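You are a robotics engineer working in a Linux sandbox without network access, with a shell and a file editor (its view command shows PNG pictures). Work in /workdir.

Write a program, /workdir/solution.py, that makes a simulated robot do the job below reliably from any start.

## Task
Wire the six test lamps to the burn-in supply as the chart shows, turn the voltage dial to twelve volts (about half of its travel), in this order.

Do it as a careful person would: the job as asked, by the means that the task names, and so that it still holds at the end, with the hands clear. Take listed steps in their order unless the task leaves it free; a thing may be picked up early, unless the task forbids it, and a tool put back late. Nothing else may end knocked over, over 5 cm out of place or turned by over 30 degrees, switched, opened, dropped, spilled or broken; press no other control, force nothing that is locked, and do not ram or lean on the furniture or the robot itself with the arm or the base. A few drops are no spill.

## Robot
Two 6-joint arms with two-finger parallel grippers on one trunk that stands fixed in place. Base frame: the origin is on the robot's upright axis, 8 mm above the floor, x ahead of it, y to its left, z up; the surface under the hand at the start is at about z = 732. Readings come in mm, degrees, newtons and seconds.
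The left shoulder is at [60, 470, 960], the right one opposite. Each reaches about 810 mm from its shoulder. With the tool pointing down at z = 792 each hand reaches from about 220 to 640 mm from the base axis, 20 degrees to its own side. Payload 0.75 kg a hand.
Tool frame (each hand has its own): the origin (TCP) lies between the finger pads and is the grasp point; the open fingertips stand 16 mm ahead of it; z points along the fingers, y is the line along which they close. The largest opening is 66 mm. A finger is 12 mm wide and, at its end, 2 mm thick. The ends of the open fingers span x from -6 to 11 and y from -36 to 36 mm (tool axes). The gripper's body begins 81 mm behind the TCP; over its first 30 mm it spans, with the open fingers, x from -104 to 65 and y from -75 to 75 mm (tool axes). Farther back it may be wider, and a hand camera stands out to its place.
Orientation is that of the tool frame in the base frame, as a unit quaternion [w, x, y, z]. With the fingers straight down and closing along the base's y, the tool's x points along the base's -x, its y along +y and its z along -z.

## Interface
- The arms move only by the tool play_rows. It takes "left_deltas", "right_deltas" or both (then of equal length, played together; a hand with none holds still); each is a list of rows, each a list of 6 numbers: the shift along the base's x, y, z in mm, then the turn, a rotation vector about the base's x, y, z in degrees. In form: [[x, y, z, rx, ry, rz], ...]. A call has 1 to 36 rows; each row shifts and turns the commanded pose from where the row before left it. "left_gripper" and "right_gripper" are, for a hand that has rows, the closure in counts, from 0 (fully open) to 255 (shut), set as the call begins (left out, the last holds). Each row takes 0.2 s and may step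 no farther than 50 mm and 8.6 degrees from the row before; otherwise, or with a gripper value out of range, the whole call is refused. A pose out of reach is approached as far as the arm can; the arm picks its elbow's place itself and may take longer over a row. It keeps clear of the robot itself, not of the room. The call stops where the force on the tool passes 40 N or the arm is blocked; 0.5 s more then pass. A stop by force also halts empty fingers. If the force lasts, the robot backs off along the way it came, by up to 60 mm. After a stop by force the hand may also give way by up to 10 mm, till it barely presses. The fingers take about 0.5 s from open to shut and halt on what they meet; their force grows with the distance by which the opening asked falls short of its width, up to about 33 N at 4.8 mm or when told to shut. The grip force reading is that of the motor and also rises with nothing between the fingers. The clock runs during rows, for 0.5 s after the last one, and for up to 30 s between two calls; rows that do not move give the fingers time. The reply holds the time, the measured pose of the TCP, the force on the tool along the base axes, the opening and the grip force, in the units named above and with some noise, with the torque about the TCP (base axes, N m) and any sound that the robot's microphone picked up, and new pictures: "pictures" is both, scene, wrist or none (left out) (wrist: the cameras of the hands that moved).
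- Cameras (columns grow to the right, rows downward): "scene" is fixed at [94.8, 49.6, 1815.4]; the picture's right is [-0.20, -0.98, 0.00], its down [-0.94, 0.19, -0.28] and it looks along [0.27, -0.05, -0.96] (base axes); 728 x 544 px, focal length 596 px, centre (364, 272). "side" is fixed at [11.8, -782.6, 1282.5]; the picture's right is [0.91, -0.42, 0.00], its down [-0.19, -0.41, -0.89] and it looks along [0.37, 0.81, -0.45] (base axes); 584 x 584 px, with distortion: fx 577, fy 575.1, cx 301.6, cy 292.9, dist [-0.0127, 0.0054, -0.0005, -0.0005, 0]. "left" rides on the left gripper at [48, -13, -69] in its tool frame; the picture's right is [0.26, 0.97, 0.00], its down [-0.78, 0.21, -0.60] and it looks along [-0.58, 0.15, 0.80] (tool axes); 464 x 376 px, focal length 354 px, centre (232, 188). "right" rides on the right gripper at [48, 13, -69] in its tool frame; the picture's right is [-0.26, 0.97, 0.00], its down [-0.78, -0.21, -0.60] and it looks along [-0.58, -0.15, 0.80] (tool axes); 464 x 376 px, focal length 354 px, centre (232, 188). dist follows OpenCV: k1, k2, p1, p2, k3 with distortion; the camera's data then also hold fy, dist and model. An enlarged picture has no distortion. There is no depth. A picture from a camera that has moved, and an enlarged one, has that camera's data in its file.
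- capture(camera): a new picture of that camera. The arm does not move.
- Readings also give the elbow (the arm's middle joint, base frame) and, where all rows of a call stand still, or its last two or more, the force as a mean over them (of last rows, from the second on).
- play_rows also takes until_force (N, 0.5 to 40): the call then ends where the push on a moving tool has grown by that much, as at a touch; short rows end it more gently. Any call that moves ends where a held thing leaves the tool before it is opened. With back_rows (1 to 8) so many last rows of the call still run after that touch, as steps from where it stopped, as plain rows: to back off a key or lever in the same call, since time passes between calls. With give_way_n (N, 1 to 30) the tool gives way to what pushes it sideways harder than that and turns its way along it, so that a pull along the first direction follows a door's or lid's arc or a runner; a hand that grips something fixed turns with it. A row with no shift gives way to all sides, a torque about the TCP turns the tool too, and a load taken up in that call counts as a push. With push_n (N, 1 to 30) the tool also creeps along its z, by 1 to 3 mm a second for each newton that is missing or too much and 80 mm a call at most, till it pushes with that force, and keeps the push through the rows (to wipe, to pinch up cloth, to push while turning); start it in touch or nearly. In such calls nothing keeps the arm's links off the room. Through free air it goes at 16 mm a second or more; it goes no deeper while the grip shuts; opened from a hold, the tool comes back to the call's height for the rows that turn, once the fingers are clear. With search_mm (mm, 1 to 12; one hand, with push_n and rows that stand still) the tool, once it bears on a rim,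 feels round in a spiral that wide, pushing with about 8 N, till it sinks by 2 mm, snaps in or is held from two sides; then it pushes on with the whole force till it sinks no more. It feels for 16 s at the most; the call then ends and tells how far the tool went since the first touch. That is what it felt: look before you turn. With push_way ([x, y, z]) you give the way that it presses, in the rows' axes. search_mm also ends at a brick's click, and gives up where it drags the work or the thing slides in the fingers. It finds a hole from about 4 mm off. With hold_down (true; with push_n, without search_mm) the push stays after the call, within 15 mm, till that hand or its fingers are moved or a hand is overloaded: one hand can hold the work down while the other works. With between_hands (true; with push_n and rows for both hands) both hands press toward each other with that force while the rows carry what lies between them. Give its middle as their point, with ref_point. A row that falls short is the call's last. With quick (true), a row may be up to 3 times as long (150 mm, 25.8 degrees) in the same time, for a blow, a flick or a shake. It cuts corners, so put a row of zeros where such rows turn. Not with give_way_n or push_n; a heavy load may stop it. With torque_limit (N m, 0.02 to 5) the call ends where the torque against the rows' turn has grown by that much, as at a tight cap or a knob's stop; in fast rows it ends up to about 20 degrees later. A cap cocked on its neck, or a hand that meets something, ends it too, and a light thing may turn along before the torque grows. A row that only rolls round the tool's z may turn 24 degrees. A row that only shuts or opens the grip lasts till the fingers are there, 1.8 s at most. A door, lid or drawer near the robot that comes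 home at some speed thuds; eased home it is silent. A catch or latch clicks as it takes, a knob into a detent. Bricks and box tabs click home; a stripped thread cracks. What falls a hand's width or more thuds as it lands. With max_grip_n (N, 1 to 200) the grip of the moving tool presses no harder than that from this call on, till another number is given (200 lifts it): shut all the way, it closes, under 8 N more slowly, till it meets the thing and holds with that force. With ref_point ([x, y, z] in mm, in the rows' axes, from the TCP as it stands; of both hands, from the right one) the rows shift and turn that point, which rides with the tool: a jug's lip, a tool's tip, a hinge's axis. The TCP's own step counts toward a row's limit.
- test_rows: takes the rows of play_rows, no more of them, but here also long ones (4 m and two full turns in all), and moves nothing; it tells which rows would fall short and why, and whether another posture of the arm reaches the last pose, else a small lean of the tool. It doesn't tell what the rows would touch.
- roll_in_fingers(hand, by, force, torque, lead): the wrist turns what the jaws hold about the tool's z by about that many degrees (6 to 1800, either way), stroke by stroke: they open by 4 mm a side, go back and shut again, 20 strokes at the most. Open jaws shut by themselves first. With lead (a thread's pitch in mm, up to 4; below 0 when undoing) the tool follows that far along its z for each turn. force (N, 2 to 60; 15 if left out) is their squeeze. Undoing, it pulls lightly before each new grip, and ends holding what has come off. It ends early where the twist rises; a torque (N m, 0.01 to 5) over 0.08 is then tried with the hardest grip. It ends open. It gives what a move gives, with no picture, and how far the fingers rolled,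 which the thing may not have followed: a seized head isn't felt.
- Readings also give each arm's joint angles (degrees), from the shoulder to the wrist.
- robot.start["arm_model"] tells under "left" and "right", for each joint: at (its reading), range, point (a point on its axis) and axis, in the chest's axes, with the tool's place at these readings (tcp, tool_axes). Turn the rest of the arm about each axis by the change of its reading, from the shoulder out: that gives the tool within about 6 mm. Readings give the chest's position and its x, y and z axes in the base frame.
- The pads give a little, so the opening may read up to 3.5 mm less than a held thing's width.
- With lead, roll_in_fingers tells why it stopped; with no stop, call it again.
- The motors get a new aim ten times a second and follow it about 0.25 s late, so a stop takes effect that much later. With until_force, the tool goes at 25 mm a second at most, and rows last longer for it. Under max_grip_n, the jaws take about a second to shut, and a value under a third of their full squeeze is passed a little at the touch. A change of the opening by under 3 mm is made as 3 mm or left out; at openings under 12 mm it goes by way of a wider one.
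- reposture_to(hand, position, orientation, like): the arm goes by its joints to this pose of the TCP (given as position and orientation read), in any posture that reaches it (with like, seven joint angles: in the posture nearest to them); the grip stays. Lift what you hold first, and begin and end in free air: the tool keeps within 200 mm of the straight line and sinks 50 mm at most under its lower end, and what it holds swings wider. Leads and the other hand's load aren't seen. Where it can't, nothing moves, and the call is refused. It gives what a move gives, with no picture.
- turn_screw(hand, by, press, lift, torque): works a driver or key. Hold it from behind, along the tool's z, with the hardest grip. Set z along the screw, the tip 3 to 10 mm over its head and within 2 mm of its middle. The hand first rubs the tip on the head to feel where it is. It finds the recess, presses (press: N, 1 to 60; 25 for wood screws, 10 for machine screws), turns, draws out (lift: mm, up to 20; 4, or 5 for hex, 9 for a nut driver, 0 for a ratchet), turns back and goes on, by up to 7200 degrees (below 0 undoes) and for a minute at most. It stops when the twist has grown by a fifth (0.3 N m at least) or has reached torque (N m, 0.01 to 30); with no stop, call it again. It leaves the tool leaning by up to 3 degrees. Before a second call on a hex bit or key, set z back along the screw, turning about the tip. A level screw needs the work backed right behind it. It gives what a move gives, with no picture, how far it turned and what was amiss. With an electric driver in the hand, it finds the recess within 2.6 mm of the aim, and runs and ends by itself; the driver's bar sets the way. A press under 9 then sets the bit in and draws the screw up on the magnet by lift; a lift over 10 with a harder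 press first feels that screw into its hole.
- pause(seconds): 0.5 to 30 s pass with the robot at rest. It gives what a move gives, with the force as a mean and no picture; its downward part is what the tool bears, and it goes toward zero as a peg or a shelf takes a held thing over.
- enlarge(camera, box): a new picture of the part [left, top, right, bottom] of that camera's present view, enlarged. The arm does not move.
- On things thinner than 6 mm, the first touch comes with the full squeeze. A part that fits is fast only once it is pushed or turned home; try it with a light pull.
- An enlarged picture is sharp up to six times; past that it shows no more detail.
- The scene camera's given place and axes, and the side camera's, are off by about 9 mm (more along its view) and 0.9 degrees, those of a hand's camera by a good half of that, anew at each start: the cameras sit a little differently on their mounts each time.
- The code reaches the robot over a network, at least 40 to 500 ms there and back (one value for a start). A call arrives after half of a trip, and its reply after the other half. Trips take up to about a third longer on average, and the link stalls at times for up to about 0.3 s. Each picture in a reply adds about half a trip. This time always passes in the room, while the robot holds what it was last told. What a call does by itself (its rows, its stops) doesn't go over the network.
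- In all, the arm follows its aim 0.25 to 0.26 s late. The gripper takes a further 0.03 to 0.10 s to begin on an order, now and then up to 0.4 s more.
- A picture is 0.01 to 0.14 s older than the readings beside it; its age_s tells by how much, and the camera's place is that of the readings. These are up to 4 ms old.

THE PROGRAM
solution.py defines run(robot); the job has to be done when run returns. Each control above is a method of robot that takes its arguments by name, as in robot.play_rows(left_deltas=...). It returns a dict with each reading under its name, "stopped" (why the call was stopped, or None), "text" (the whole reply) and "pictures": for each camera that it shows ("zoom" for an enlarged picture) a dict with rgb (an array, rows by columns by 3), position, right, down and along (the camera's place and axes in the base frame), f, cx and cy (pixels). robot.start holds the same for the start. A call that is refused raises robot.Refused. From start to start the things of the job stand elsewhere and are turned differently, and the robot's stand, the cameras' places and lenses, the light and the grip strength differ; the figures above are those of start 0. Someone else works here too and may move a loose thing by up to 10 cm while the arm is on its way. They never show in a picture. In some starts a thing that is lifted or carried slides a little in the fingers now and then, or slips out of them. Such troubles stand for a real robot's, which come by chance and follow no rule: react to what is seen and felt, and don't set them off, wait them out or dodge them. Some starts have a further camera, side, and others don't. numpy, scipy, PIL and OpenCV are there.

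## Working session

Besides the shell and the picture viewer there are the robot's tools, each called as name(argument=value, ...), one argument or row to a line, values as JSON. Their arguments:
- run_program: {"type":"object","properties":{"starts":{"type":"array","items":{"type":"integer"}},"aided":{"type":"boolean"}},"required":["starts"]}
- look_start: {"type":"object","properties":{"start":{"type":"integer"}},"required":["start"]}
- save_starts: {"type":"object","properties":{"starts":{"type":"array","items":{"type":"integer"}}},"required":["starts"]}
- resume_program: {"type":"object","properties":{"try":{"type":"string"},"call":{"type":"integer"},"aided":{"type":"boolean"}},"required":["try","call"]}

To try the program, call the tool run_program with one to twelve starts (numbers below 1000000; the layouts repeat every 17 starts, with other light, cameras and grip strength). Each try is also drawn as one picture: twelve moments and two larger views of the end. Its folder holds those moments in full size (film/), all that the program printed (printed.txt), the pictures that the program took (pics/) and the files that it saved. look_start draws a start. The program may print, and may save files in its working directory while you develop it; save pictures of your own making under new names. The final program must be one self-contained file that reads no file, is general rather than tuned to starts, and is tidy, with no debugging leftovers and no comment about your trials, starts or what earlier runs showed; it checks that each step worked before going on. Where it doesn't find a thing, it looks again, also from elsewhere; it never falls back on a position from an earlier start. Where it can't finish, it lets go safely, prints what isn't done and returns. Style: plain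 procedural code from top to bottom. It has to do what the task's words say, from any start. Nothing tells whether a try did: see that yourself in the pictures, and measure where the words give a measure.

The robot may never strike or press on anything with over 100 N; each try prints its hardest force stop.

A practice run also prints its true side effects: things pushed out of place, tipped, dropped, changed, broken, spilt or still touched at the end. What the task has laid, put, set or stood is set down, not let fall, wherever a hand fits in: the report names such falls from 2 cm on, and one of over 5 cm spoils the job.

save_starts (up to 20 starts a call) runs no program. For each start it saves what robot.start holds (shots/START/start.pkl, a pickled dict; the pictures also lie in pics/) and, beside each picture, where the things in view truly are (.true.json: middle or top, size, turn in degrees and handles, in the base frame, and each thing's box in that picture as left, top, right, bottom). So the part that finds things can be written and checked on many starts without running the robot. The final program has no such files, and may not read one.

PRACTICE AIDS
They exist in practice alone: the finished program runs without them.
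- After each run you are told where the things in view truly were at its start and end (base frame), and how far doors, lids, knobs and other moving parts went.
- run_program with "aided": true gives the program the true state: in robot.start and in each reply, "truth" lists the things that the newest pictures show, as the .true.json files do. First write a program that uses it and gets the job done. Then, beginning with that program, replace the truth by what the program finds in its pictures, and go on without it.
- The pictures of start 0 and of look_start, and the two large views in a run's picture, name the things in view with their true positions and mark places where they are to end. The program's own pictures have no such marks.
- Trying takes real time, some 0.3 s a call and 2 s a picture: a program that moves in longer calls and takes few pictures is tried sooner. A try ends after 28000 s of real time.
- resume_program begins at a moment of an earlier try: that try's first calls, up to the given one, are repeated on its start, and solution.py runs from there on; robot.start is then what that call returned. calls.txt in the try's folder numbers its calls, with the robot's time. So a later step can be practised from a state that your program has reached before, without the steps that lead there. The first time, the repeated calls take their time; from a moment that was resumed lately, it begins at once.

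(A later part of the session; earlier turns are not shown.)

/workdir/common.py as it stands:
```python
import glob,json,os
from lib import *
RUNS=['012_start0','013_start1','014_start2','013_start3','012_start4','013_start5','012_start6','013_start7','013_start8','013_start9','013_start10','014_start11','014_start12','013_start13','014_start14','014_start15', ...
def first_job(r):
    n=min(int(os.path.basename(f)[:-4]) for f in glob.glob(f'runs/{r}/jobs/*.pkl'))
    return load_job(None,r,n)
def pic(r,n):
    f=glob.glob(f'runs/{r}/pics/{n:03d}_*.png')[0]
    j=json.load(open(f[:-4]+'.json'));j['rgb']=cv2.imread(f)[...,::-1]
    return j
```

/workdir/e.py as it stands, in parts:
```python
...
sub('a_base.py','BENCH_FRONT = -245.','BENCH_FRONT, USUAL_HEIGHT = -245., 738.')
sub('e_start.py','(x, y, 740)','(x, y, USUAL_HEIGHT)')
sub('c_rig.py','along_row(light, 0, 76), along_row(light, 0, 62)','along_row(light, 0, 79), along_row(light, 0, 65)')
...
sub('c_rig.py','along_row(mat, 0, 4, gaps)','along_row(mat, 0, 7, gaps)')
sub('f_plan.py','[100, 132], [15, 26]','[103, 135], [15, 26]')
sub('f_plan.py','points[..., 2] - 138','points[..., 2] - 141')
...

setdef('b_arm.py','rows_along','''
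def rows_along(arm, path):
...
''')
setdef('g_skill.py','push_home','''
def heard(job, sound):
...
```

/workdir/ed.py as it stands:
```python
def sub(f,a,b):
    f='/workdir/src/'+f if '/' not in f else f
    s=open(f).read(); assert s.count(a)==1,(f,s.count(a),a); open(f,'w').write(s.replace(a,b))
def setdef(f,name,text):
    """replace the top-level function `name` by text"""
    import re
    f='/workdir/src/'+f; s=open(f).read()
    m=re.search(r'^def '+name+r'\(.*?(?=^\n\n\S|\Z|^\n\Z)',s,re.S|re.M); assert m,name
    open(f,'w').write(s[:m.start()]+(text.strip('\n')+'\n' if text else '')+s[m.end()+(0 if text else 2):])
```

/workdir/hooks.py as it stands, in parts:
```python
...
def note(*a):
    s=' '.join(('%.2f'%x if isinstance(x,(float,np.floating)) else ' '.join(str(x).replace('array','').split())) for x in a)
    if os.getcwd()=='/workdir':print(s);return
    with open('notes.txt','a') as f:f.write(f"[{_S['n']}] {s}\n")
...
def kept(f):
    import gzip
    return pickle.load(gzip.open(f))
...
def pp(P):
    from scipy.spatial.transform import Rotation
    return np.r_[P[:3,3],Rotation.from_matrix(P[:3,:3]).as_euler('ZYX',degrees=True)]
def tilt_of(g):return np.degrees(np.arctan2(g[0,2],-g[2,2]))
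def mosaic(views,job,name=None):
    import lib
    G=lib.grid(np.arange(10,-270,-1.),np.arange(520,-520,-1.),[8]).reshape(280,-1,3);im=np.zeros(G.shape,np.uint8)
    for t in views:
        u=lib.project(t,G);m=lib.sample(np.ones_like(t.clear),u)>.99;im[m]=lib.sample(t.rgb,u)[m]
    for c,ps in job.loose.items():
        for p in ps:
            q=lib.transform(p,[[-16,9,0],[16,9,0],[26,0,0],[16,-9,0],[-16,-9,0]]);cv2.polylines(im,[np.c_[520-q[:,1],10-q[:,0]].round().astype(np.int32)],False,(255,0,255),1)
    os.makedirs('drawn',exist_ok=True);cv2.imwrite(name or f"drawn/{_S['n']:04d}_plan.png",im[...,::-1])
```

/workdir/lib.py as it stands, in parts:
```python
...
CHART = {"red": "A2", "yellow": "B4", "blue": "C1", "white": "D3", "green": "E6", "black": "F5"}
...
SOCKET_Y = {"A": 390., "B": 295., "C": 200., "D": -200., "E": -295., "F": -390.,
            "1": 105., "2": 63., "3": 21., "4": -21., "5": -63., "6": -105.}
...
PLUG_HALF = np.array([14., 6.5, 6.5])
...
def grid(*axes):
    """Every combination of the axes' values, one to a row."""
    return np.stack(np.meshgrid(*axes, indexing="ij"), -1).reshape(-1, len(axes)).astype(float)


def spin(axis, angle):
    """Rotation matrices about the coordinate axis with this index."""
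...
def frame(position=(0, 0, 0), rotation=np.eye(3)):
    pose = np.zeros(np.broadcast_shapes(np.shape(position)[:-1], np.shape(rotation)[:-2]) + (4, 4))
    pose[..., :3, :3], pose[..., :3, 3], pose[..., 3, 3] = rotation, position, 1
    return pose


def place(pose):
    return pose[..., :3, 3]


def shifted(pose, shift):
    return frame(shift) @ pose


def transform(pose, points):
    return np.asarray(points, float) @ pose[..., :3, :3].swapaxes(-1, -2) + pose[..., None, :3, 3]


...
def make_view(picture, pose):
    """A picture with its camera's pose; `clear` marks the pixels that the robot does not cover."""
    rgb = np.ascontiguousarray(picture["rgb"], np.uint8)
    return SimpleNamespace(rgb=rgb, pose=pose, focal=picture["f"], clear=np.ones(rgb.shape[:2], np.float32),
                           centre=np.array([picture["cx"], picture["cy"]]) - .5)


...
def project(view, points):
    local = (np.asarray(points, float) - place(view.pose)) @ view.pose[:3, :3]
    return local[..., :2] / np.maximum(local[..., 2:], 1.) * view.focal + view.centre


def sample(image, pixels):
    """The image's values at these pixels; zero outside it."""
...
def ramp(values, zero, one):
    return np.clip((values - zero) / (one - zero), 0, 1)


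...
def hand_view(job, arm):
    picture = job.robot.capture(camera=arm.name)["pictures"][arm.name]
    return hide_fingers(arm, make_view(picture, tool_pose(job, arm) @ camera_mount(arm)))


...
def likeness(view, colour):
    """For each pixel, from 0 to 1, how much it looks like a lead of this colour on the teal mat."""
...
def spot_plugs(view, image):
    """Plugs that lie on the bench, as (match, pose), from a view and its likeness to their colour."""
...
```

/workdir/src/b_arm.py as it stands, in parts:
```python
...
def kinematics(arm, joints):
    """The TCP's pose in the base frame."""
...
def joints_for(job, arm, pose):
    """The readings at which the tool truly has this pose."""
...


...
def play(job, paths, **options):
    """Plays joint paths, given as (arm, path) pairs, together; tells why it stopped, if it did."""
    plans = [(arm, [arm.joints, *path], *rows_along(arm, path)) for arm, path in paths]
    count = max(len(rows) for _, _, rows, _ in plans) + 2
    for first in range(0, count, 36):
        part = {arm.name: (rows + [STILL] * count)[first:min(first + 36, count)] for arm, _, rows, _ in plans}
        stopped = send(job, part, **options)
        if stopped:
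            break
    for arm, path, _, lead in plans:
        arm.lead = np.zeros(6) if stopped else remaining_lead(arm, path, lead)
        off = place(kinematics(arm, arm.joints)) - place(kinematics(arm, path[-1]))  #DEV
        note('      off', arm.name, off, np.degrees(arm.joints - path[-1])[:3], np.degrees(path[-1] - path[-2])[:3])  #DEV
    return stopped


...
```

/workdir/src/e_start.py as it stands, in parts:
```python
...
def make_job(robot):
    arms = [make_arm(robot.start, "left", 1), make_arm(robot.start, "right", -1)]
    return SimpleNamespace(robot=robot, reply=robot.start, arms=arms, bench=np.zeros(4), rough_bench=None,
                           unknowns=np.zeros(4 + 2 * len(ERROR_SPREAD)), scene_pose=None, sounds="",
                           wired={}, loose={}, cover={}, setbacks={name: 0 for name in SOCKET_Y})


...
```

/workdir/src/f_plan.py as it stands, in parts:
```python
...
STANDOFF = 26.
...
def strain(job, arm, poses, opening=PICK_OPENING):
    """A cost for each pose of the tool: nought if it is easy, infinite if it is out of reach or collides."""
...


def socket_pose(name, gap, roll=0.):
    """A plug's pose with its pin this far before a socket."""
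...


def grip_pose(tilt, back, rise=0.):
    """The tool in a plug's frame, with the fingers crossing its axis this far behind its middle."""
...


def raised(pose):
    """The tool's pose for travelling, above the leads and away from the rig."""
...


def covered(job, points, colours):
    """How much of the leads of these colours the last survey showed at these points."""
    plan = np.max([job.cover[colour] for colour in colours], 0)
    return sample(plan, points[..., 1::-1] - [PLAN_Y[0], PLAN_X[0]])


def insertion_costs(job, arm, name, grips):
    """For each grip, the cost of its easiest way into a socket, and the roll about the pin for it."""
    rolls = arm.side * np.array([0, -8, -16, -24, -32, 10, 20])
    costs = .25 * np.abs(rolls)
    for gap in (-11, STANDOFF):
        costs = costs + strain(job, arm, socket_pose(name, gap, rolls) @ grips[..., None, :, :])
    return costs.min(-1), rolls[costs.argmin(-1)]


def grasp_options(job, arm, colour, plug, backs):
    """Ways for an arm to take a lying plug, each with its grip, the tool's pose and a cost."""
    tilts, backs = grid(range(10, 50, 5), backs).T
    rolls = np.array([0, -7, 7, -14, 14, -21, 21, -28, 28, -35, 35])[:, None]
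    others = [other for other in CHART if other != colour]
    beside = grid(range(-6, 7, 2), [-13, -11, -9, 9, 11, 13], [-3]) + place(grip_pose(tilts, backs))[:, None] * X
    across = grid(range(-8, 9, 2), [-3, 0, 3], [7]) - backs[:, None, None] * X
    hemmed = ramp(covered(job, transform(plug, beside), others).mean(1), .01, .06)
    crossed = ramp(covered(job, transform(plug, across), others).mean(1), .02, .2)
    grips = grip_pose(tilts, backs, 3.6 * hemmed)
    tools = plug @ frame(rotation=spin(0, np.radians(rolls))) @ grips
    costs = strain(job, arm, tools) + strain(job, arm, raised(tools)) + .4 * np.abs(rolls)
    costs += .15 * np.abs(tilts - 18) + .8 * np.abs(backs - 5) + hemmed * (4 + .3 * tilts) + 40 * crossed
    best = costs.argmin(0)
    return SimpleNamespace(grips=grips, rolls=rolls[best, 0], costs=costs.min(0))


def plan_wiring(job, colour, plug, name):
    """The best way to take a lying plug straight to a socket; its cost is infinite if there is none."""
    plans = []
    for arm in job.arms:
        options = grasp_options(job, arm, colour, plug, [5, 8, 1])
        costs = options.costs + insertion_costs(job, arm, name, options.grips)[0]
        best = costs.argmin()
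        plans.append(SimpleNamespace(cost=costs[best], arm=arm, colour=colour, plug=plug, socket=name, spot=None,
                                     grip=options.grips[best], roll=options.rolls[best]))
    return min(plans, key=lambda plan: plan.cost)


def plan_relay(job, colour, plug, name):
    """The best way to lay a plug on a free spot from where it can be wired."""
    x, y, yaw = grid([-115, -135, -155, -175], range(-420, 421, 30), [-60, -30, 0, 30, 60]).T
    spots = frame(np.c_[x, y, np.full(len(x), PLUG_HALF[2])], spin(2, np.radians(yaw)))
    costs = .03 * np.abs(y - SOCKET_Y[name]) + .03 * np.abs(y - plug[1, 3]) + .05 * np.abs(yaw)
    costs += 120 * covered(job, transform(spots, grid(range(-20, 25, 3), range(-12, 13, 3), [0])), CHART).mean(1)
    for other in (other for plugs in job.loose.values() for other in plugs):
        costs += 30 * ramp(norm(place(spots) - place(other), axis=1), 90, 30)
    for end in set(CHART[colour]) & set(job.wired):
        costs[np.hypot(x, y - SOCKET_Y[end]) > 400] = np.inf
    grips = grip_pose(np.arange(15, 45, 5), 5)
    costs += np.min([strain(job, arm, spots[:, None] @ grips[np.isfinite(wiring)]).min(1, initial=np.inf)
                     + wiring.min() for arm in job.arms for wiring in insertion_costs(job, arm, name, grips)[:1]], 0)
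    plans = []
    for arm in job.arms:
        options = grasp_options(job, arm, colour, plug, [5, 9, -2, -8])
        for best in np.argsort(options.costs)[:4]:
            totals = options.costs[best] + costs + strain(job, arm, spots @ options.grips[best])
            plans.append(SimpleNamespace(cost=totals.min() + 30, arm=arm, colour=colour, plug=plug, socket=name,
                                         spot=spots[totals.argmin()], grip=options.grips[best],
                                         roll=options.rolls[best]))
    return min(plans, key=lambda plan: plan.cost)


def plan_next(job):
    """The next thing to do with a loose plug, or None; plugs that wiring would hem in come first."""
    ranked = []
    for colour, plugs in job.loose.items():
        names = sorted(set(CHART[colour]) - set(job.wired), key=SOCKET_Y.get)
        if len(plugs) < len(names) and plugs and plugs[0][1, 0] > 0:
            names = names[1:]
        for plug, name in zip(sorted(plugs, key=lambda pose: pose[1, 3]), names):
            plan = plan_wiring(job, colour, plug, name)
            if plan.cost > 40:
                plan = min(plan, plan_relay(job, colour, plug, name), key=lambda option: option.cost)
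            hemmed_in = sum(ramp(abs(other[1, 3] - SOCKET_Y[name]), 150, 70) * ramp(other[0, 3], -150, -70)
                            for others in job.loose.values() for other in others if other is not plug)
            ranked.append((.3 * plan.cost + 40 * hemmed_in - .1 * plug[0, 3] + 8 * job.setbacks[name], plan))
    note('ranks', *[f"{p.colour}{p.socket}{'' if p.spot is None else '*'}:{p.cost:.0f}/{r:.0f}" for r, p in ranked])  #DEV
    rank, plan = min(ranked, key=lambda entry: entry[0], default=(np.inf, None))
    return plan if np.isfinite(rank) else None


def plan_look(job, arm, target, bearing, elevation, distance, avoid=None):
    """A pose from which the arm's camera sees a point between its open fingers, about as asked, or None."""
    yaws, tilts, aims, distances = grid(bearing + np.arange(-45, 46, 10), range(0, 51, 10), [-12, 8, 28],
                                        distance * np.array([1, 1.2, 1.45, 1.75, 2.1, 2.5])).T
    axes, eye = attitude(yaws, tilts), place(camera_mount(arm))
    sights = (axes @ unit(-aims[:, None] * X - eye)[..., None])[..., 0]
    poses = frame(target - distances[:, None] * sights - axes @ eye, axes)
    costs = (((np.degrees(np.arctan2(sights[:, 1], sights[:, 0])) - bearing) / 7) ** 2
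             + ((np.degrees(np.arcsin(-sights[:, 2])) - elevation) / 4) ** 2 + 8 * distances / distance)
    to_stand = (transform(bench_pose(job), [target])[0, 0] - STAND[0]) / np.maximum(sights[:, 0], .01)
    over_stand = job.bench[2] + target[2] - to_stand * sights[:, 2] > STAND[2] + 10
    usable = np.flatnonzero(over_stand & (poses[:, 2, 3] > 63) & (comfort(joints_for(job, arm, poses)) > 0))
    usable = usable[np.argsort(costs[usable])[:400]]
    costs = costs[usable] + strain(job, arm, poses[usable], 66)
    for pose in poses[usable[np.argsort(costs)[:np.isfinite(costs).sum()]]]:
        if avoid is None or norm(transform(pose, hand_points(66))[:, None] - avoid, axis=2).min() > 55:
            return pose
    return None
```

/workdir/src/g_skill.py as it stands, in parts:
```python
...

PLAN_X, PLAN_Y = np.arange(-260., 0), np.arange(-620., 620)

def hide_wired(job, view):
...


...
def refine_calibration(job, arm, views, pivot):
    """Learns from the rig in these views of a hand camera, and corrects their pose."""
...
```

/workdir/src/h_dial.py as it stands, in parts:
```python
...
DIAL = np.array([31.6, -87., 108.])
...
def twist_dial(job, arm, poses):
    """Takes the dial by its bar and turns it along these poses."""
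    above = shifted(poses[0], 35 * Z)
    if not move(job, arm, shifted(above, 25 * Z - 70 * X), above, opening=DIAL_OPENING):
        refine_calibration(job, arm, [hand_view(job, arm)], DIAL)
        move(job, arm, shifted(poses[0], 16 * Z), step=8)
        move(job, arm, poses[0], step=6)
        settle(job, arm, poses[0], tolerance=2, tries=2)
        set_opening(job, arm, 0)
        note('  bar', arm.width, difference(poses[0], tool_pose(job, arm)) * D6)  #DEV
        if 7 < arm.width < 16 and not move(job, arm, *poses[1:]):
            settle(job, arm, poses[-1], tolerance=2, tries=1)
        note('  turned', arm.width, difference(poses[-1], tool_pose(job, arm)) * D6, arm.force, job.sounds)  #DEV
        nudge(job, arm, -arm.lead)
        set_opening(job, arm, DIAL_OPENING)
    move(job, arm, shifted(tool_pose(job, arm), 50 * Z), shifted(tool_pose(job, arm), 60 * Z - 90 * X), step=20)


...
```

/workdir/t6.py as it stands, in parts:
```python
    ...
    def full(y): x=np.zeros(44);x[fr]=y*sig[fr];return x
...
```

View /workdir/v/l1.png

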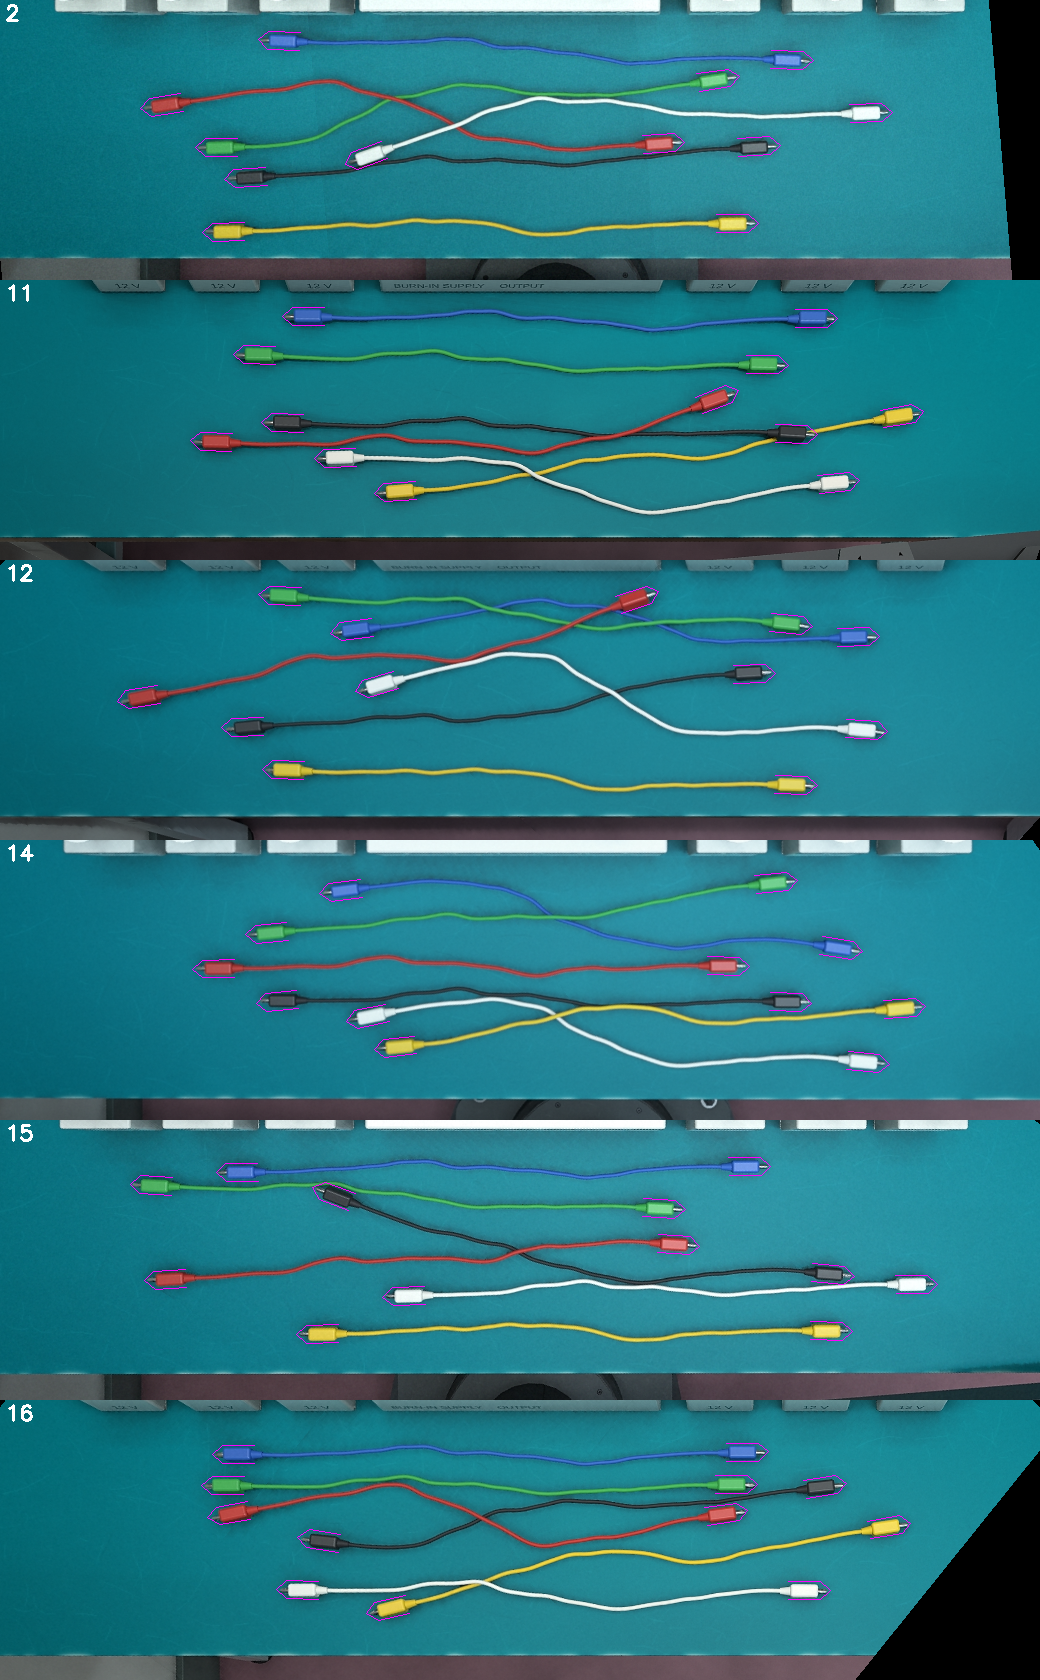

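View /workdir/v/c.png

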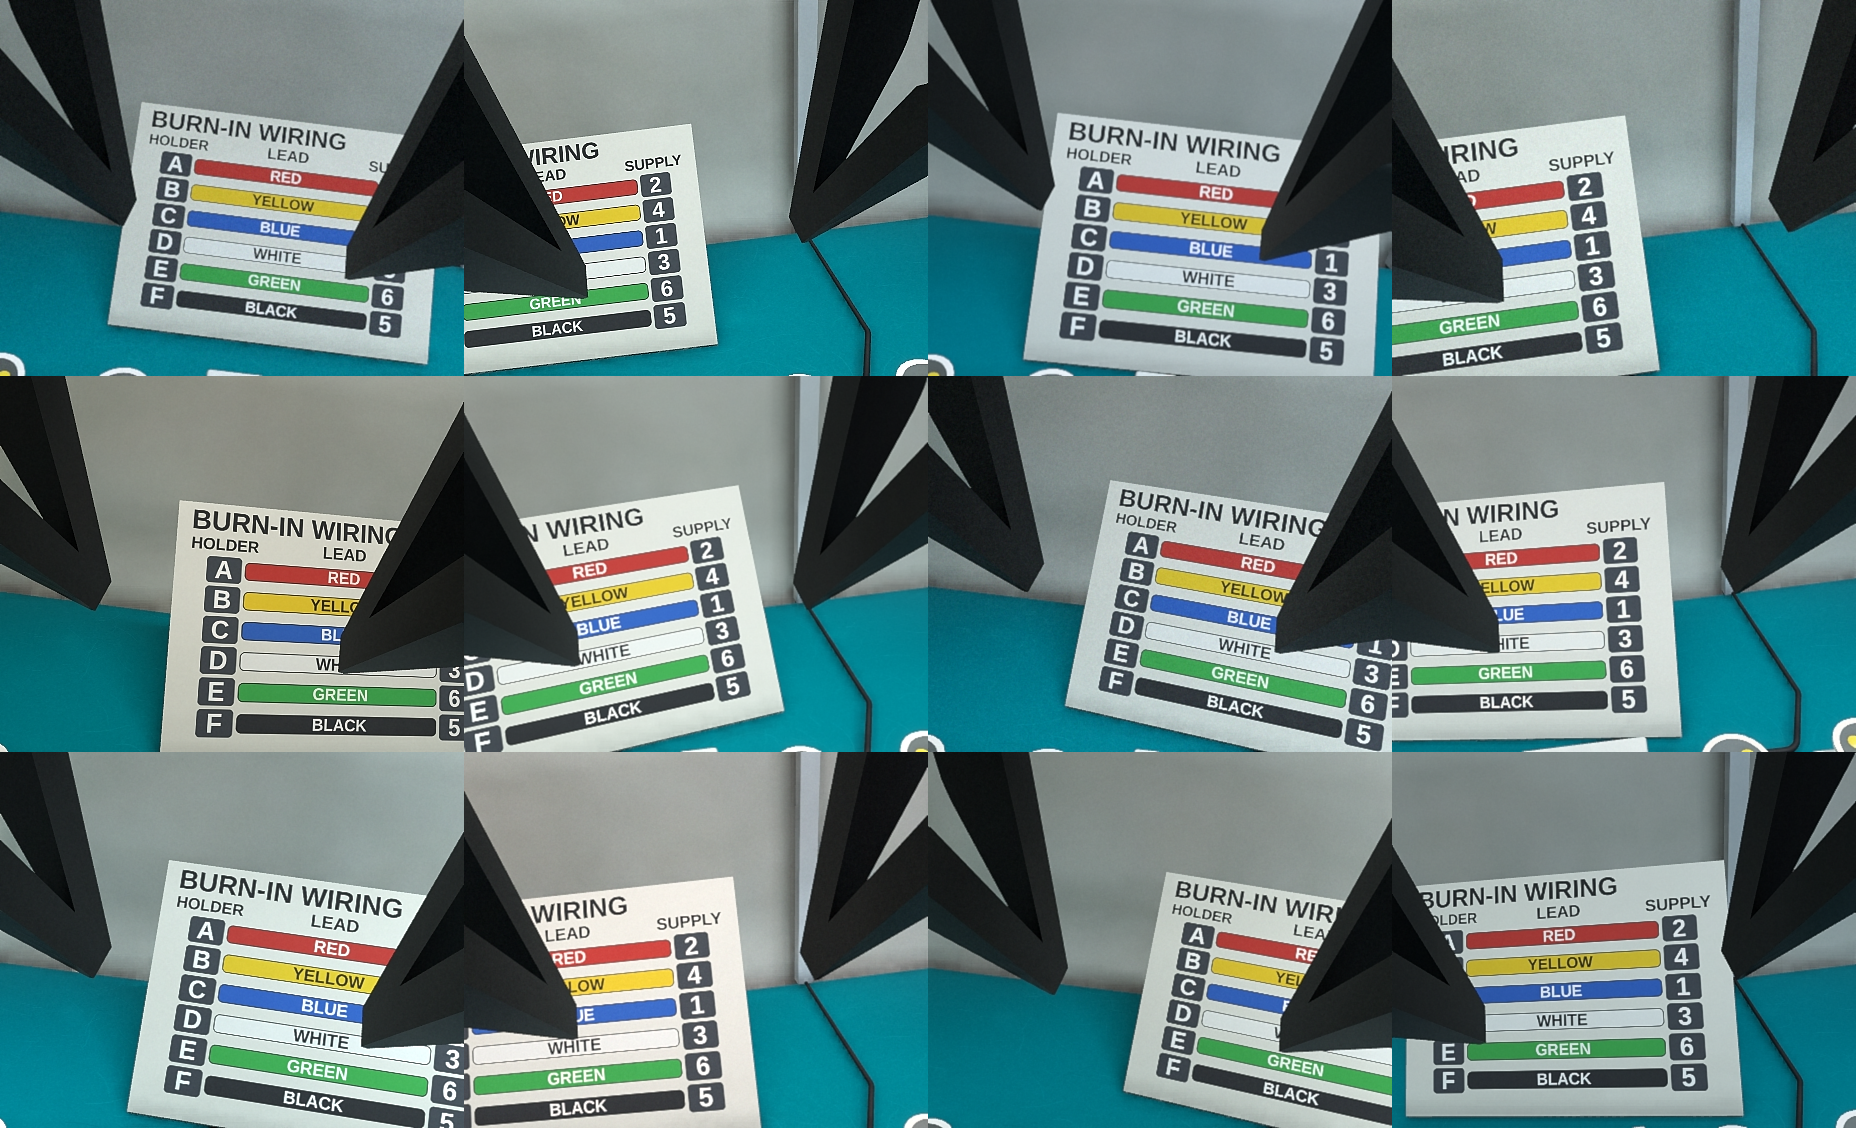

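```bash
cd /workdir && python - <<'E'
from ed import *
sub('h_dial.py','''        refine_calibration(job, arm, [hand_view(job, arm)], DIAL)
''','')
sub('h_dial.py','above = shifted(poses[0], 35 * Z)','above = shifted(poses[0], 42 * Z)')
sub('b_arm.py','''        off = place(kinematics(arm, arm.joints)) - place(kinematics(arm, path[-1]))  #DEV
        note('      off', arm.name, off, np.degrees(arm.joints - path[-1])[:3], np.degrees(path[-1] - path[-2])[:3])  #DEV
''','')

# ---- planner
setdef('f_plan.py','insertion_costs','''
def insertion_costs(job, arm, name, grips):
    """For each grip, the cost of its easiest way into a socket, and the roll about the pin for it.

    A nearly straight elbow is avoided: its friction reads as a force that stops the push.
    """
    rolls = arm.side * np.array([0, -8, -16, -24, -32, 10, 20])
    seated = socket_pose(name, -11, rolls) @ grips[..., None, :, :]
    elbows = np.degrees(joints_for(job, arm, seated)[..., 2])
    costs = strain(job, arm, seated) + strain(job, arm, shifted(seated, -(STANDOFF + 11) * X))
    costs += .25 * np.abs(rolls) + 10 * ramp(elbows, 62, 30)
    return costs.min(-1), rolls[costs.argmin(-1)]
''')
setdef('f_plan.py','grasp_options','''
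def grasp_options(job, arm, end, backs):
    """Ways for an arm to take a loose plug, each with its grip, its roll about the plug and a cost.

    After a setback the costs are shuffled a little, so that the next try differs from the last.
    """
    tilts, backs = grid(range(10, 56, 5), backs).T
    rolls = np.array([0, -7, 7, -14, 14, -21, 21, -28, 28, -35, 35])[:, None]
    others = [other for other in CHART if other != end.colour]
    beside = grid(range(-6, 7, 2), [-13, -11, -9, 9, 11, 13], [-3]) + place(grip_pose(tilts, backs))[:, None] * X
    across = grid(range(-14, 9, 2), [-3, 0, 3], [7]) - backs[:, None, None] * X
    hemmed = ramp(covered(job, transform(end.plug, beside), others).mean(1), .01, .06)
    crossed = ramp(covered(job, transform(end.plug, across), others).mean(1), .02, .15)
    grips = grip_pose(tilts, backs, 3.6 * hemmed)
    tools = end.plug @ frame(rotation=spin(0, np.radians(rolls))) @ grips
    costs = strain(job, arm, tools) + strain(job, arm, raised(tools)) + .4 * np.abs(rolls)
    costs += .15 * np.abs(tilts - 18) + .8 * np.abs(backs - 5) + hemmed * (4 + .3 * tilts) + 40 * crossed
    costs += 5 * job.setbacks[end.socket] * np.random.default_rng(job.setbacks[end.socket]).random(len(tilts))
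    return SimpleNamespace(grips=grips, rolls=rolls[costs.argmin(0), 0], costs=costs.min(0))
''')
setdef('f_plan.py','covered','''
def covered(job, points, colours):
    """How much of the leads of these colours the last survey showed at these points."""
    plan = np.max([job.cover[colour] for colour in colours], 0)
    sights = points - place(job.scene_pose)
    level = points - sights * (points[..., 2:] - PLAN_Z) / sights[..., 2:]
    return sample(plan, level[..., 1::-1] - [PLAN_Y[0], PLAN_X[0]])
''')
setdef('f_plan.py','plan_wiring','''
def cheapest(plans):
    return min(plans, key=lambda plan: plan.cost)


def plan_wiring(job, end):
    """The best way to take a loose plug straight to its socket; its cost is infinite if there is none."""
    plans = []
    for arm in job.arms:
        options = grasp_options(job, arm, end, [5, 8, 1])
        costs = options.costs + insertion_costs(job, arm, end.socket, options.grips)[0]
        best = costs.argmin()
        plans.append(SimpleNamespace(cost=costs[best], arm=arm, end=end, spot=None,
                                     grip=options.grips[best], roll=options.rolls[best]))
    return cheapest(plans)


def free_spots(job, end):
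    """Poses in which this plug could be laid down, with a cost for crowding and for wiring it from there."""
    x, y, yaw = grid(range(-185, -100, 20), range(-440, 441, 20), range(-90, 91, 30)).T
    spots = frame(np.c_[x, y, np.full(len(x), PLUG_HALF[2])], spin(2, np.radians(yaw)))
    others = [other for other in CHART if other != end.colour]
    costs = 120 * covered(job, transform(spots, grid(range(-20, 25, 3), range(-12, 13, 3), [0])), others).mean(1)
    costs += .02 * np.abs(y - SOCKET_Y[end.socket]) + .1 * np.abs(yaw - 50 * end.side)
    for other in job.ends:
        if other is not end:
            costs += 30 * ramp(norm(place(spots) - place(other.plug), axis=1), 90, 30)
    for name in set(CHART[end.colour]) & set(job.wired):
        costs[np.hypot(x, y - SOCKET_Y[name]) > 400] = np.inf
    grips = grip_pose(np.arange(15, 50, 10), 5)
    return spots, costs + np.min([strain(job, arm, spots[:, None] @ grips)
                                  + insertion_costs(job, arm, end.socket, grips)[0] for arm in job.arms], (0, 2))
''')
setdef('f_plan.py','plan_relay','''
def plan_relay(job, end, draw=False):
    """The best way to lay a plug on a free spot; with `draw`, so far off that its lead's other end follows."""
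    spots, costs = free_spots(job, end)
    shifts = place(spots) - place(end.plug)
    costs += .03 * norm(shifts, axis=1)
    if draw:
        costs[end.side * shifts[:, 1] < 70] = np.inf
    plans = []
    for arm in job.arms:
        options = grasp_options(job, arm, end, [5, 9, -2, -8, 20])
        for best in np.argsort(options.costs)[:4]:
            totals = options.costs[best] + costs + strain(job, arm, spots @ options.grips[best])
            plans.append(SimpleNamespace(cost=totals.min() + 30 + 20 * draw, arm=arm, end=end,
                                         spot=spots[totals.argmin()], grip=options.grips[best],
                                         roll=options.rolls[best]))
    return cheapest(plans)


def is_holder(name):
    return name.isalpha()


def other_end(job, end):
    """The other end of the same lead, if it is loose."""
    return next((other for other in job.ends if other.colour == end.colour and other is not end), None)


def hindrance(job, end):
    """How much wiring this end would get in the way of the plugs that are still to be picked up.

    Its lead will run out from the socket over the others. That covers plugs near its line, and a
    plug that has to come back across that line would wind its lead round this one.
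    """
    line = SOCKET_Y[end.socket]
    depth = min(end.plug[0, 3], -130) if other_end(job, end) else -200
    total = 0
    for other in job.ends:
        if other.colour != end.colour and (is_holder(other.socket) or not other_end(job, other)):
            beyond = other.side * (other.plug[1, 3] - line)
            winds = ramp(beyond, -80, -30) * (other.side * (SOCKET_Y[other.socket] - line) < 0)
            total += (60 * winds + 20 * ramp(abs(beyond), 100, 40)) * ramp(other.plug[0, 3] - depth, -50, 0)
    return total
''')
setdef('f_plan.py','plan_next','''
def plan_next(job):
    """The next thing to do with a loose plug, or None. The lamp holders are wired before the supply."""
    ranked = []
    for end in job.ends:
        delay = hindrance(job, end) + 8 * job.setbacks[end.socket] - .05 * abs(SOCKET_Y[end.socket])
        ranked.append((delay + 200 * (not is_holder(end.socket)), end))
    plans = []
    for delay, end in sorted(ranked, key=lambda entry: entry[0]):
        if plans and cheapest(plans).cost < delay:
            break
        plan = plan_wiring(job, end)
        if plan.cost > 45:
            plan = cheapest([plan, plan_relay(job, end)])
        if plan.cost > 65 and other_end(job, end):
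            plan = cheapest([plan, plan_relay(job, other_end(job, end), draw=True)])
        plan.info = f"{end.colour}{end.socket}{'' if plan.spot is None else '*' + plan.end.socket}:{plan.cost:.0f}/{delay:.0f}"  #DEV
        plan.cost = .5 * plan.cost + delay
        plans.append(plan)
    note('ranks', *[plan.info for plan in plans])  #DEV
    return cheapest(plans) if plans and np.isfinite(cheapest(plans).cost) else None


def plan_draw(job, arm, end, held):
    """Poses that take a lamp's plug out past its holder, so that its lead's other end leaves the far side."""
    other = other_end(job, end)
    if not is_holder(end.socket) or not other or end.side * other.plug[1, 3] > -10:
        return []
    way = []
    for usual_x, y, usual_yaw in ((np.clip(other.plug[0, 3] - 40, -190, -140), 485, 75), (-85, 460, 15)):
        xs, yaws = grid(range(-200, -70, 10), range(0, 91, 15)).T
        poses = frame(np.c_[xs, 0 * xs + end.side * y, 0 * xs + 85], spin(2, np.radians(end.side * yaws))) @ inv(held)
        costs = strain(job, arm, poses) + .2 * np.abs(xs - usual_x) + .1 * np.abs(yaws - usual_yaw)
        way += [poses[costs.argmin()]] * bool(np.isfinite(costs.min()))
    return way
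''')
sub('e_start.py','wired={}, loose={},','wired={}, ends=[],')
sub('g_skill.py','PLAN_X, PLAN_Y = np.arange(-260., 0), np.arange(-620., 620)','PLAN_X, PLAN_Y, PLAN_Z = np.arange(-260., 0), np.arange(-620., 620), 4.')
setdef('g_skill.py','survey','''
def loose_ends(job, colour, plugs):
    """A lead's loose plugs, each with its socket and the side (1 left, -1 right) toward which it leads out."""
    names = sorted(CHART[colour], key=SOCKET_Y.get)
    sockets = [(name, side) for name, side in zip(names, (-1, 1)) if name not in job.wired]
    if len(plugs) < len(sockets) and plugs and plugs[0][1, 0] > 0:
        sockets = sockets[1:]
    return [SimpleNamespace(colour=colour, plug=plug, socket=name, side=side)
            for plug, (name, side) in zip(sorted(plugs, key=lambda pose: pose[1, 3]), sockets)]


def survey(job, views):
    """Notes where the loose plugs lie and what the leads cover; tells how many plugs were not found."""
    points = grid(PLAN_X, PLAN_Y, [PLAN_Z]).reshape(len(PLAN_X), -1, 3)
    pixels = [project(hide_wired(job, view), points) for view in views]
    job.ends = []
    for colour, names in CHART.items():
        images = [likeness(view, colour) for view in views]
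        plans = [sample(image * view.clear, at) for view, image, at in zip(views, images, pixels)]
        job.cover[colour] = np.max(plans, 0)
        wanted = len(set(names) - set(job.wired))
        found = [plug for view, image in zip(views, images) if wanted for plug in spot_plugs(view, image)]
        plugs = []
        for match, pose in sorted(found, key=lambda plug: -plug[0]):
            if match > .58 and len(plugs) < wanted and all(norm(place(pose) - place(other)) > 22 for other in plugs):
                plugs.append(pose)
                if match < .78: note('weak', colour, match, pp(pose)[:4])  #DEV
        job.ends += loose_ends(job, colour, plugs)
    return len(SOCKET_Y) - len(job.wired) - len(job.ends)
''')
sub('/workdir/hooks.py','''    for c,ps in job.loose.items():
        for p in ps:
''','''    for e in job.ends:
        for p in [e.plug]:
''')
E
python build.py; cat > t10.py <<'E'
from common import *
import time
for r in RUNS:
    job=first_job(r);job.ends=[];job.sounds=''
    if r[2]=='2': job.bench[2]-=3; job.scene_pose[2,3]+=3
    k=kept(sorted(glob.glob(f'runs/{r}/kept/*tiles*'))[0])
    for v in k['views']: v.pose=job.scene_pose
    t=time.time();m=survey(job,k['views']);s=''
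    for e in job.ends:
        if is_holder(e.socket):
            p=plan_wiring(job,e);s+=f" {e.socket}{p.arm.name[0]}:{p.cost:.0f}(t{tilt_of(p.grip):.0f} r{p.roll} h{hindrance(job,e):.0f} d{len(plan_draw(job,p.arm,e,inv(p.grip)))})"
    print(r,m,s);t=time.time();plan_next(job);print('   %.1fs'%(time.time()-t))
E
python t10.py
```

```text
012_start0 0  Al:11(t15 r0 h0 d2) Bl:11(t15 r7 h52 d2) Cl:14(t15 r-14 h0 d2) Dr:1(t15 r0 h31 d2) Er:3(t20 r0 h15 d2) Fr:5(t20 r0 h4 d2)
ranks redA:11/-20 blackF:5/-15
   0.1s
013_start1 0  Al:2(t15 r0 h0 d2) Bl:1(t15 r0 h32 d2) Cl:15(t15 r-14 h0 d2) Dr:0(t20 r0 h19 d2) Er:3(t20 r0 h67 d2) Fr:1(t15 r0 h61 d2)
ranks redA:2/-20
   0.1s
014_start2 0  Al:4(t20 r0 h0 d2) Bl:10(t15 r21 h53 d2) Cl:23(t15 r-21 h0 d2) Dr:1(t20 r0 h37 d2) Er:6(t20 r7 h88 d2) Fr:15(t15 r0 h61 d2)
ranks redA:4/-20
   0.1s
013_start3 0  Al:10(t15 r-21 h0 d2) Bl:1(t15 r0 h84 d2) Cl:23(t15 r-21 h0 d2) Dr:6(t20 r14 h28 d2) Er:9(t15 r7 h80 d2) Fr:2(t15 r0 h80 d2)
ranks redA:10/-20
   0.1s
012_start4 0  Al:9(t10 r0 h0 d2) Bl:17(t10 r14 h22 d2) Cl:16(t25 r-14 h0 d2) Dr:6(t25 r7 h23 d2) Er:12(t15 r7 h83 d2) Fr:4(t20 r0 h80 d2)
ranks redA:9/-20
   0.1s
013_start5 0  Al:2(t20 r0 h0 d2) Bl:1(t20 r0 h54 d2) Cl:13(t15 r-21 h0 d2) Dr:0(t20 r0 h35 d2) El:inf(t10 r0 h60 d0) Fr:2(t15 r0 h23 d2)
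ranks redA:2/-20
   0.1s
012_start6 0  Al:7(t10 r0 h0 d2) Bl:14(t15 r21 h56 d2) Cl:22(t15 r-21 h0 d2) Dr:17(t15 r-21 h20 d2) Er:15(t15 r7 h12 d2) Fr:7(t20 r-7 h1 d2)
ranks redA:7/-20 blackF:7/-19
   0.1s
weak red 0.58 [-117.7 -204.6 6.5 -88.8]
013_start7 0  Al:20(t20 r0 h0 d2) Bl:11(t15 r0 h46 d2) Cl:7(t15 r-14 h0 d2) Dr:0(t20 r0 h25 d2) Er:9(t15 r0 h35 d2) Fr:3(t15 r0 h41 d2)
ranks redA:20/-20
   0.1s
013_start8 1  Al:7(t20 r0 h6 d2) Bl:18(t15 r28 h116 d2) Cl:24(t15 r-35 h62 d2) Dr:1(t20 r0 h0 d2) Fr:3(t15 r0 h0 d2)
ranks blackF:3/-20
   0.1s
013_start9 0  Al:10(t15 r0 h3 d2) Bl:11(t15 r14 h100 d2) Cl:33(t10 r-35 h0 d2) Dr:4(t20 r-7 h23 d2) Er:10(t10 r7 h17 d2) Fr:5(t20 r0 h7 d2)
ranks redA:10/-16 blackF:5/-12
   0.1s
013_start10 0  Al:14(t15 r-14 h0 d2) Bl:6(t15 r0 h20 d2) Cl:18(t15 r-21 h0 d2) Dr:0(t20 r0 h20 d2) Er:38(t10 r28 h0 d2) Fr:3(t15 r0 h0 d2)
ranks redA:14/-20 blackF:3/-20
   0.1s
014_start11 0  Al:10(t15 r0 h0 d2) Bl:5(t15 r0 h26 d2) Cl:26(t30 r-21 h0 d2) Dr:6(t20 r-14 h29 d2) Er:7(t15 r7 h15 d2) Fr:6(t15 r0 h0 d2)
ranks redA:10/-20 blackF:6/-19
   0.1s
014_start12 0  Al:11(t15 r0 h0 d2) Bl:3(t15 r0 h6 d2) Cl:8(t15 r-14 h0 d2) Dr:1(t20 r0 h31 d2) Er:15(t15 r14 h44 d2) Fr:2(t15 r0 h23 d2)
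ranks redA:11/-20
   0.1s
013_start13 0  Al:4(t15 r0 h0 d2) Bl:2(t15 r0 h64 d2) Cl:inf(t10 r0 h0 d2) Dr:2(t25 r0 h19 d2) Er:0(t20 r0 h56 d2) Fr:4(t20 r7 h92 d2)
ranks redA:4/-20
   0.1s
014_start14 0  Al:6(t10 r0 h0 d2) Bl:9(t10 r7 h20 d2) Cl:19(t15 r-14 h0 d2) Dr:0(t20 r0 h28 d2) Er:9(t20 r21 h11 d2) Fr:17(t15 r0 h0 d2)
ranks redA:6/-20 blackF:17/-20
   0.1s
014_start15 0  Al:3(t15 r0 h0 d2) Bl:8(t15 r0 h95 d2) Cl:8(t15 r-14 h0 d2) Dr:2(t20 r0 h13 d2) Er:8(t20 r7 h46 d2) Fr:15(t10 r0 h63 d2)
ranks redA:3/-20
   0.1s
014_start16 0  Al:10(t15 r0 h0 d2) Bl:11(t15 r7 h100 d2) Cl:7(t20 r-14 h4 d2) Dr:0(t20 r0 h20 d2) Er:12(t15 r7 h20 d2) Fr:5(t15 r7 h0 d2)
ranks redA:10/-20 blackF:5/-20
   0.1s
```

```bash
cd /workdir && python - <<'E'
from common import *
ims=[]
for r in ['014_start2','014_start10','014_start14','014_start15','013_start8','013_start9']:
    job=first_job(r);p=pic(r,4);v=make_view(p,job.scene_pose);print(r,place(v.pose))
    G=grid(np.arange(120,-20,-.25),np.arange(160,90,-.25),[87]).reshape(560,280,3)
    im=sample(v.rgb,project(v,G));im[480,::6]=(255,0,0);im[80,::6]=(255,0,0);im[::6,80]=(255,0,0);ims.append(im)
cv2.imwrite('v/d.png',np.hstack(ims)[...,::-1])
E
```

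```text
014_start2 [ -41.3 -138.  1100.4]
014_start10 [ -45.3  -81.4 1128.9]
014_start14 [ -36.7  -46.9 1124.3]
014_start15 [ -17.9  -65.4 1118. ]
013_start8 [-146.  -100.6 1469.1]
013_start9 [  92.2  122.4 1089.6]
```

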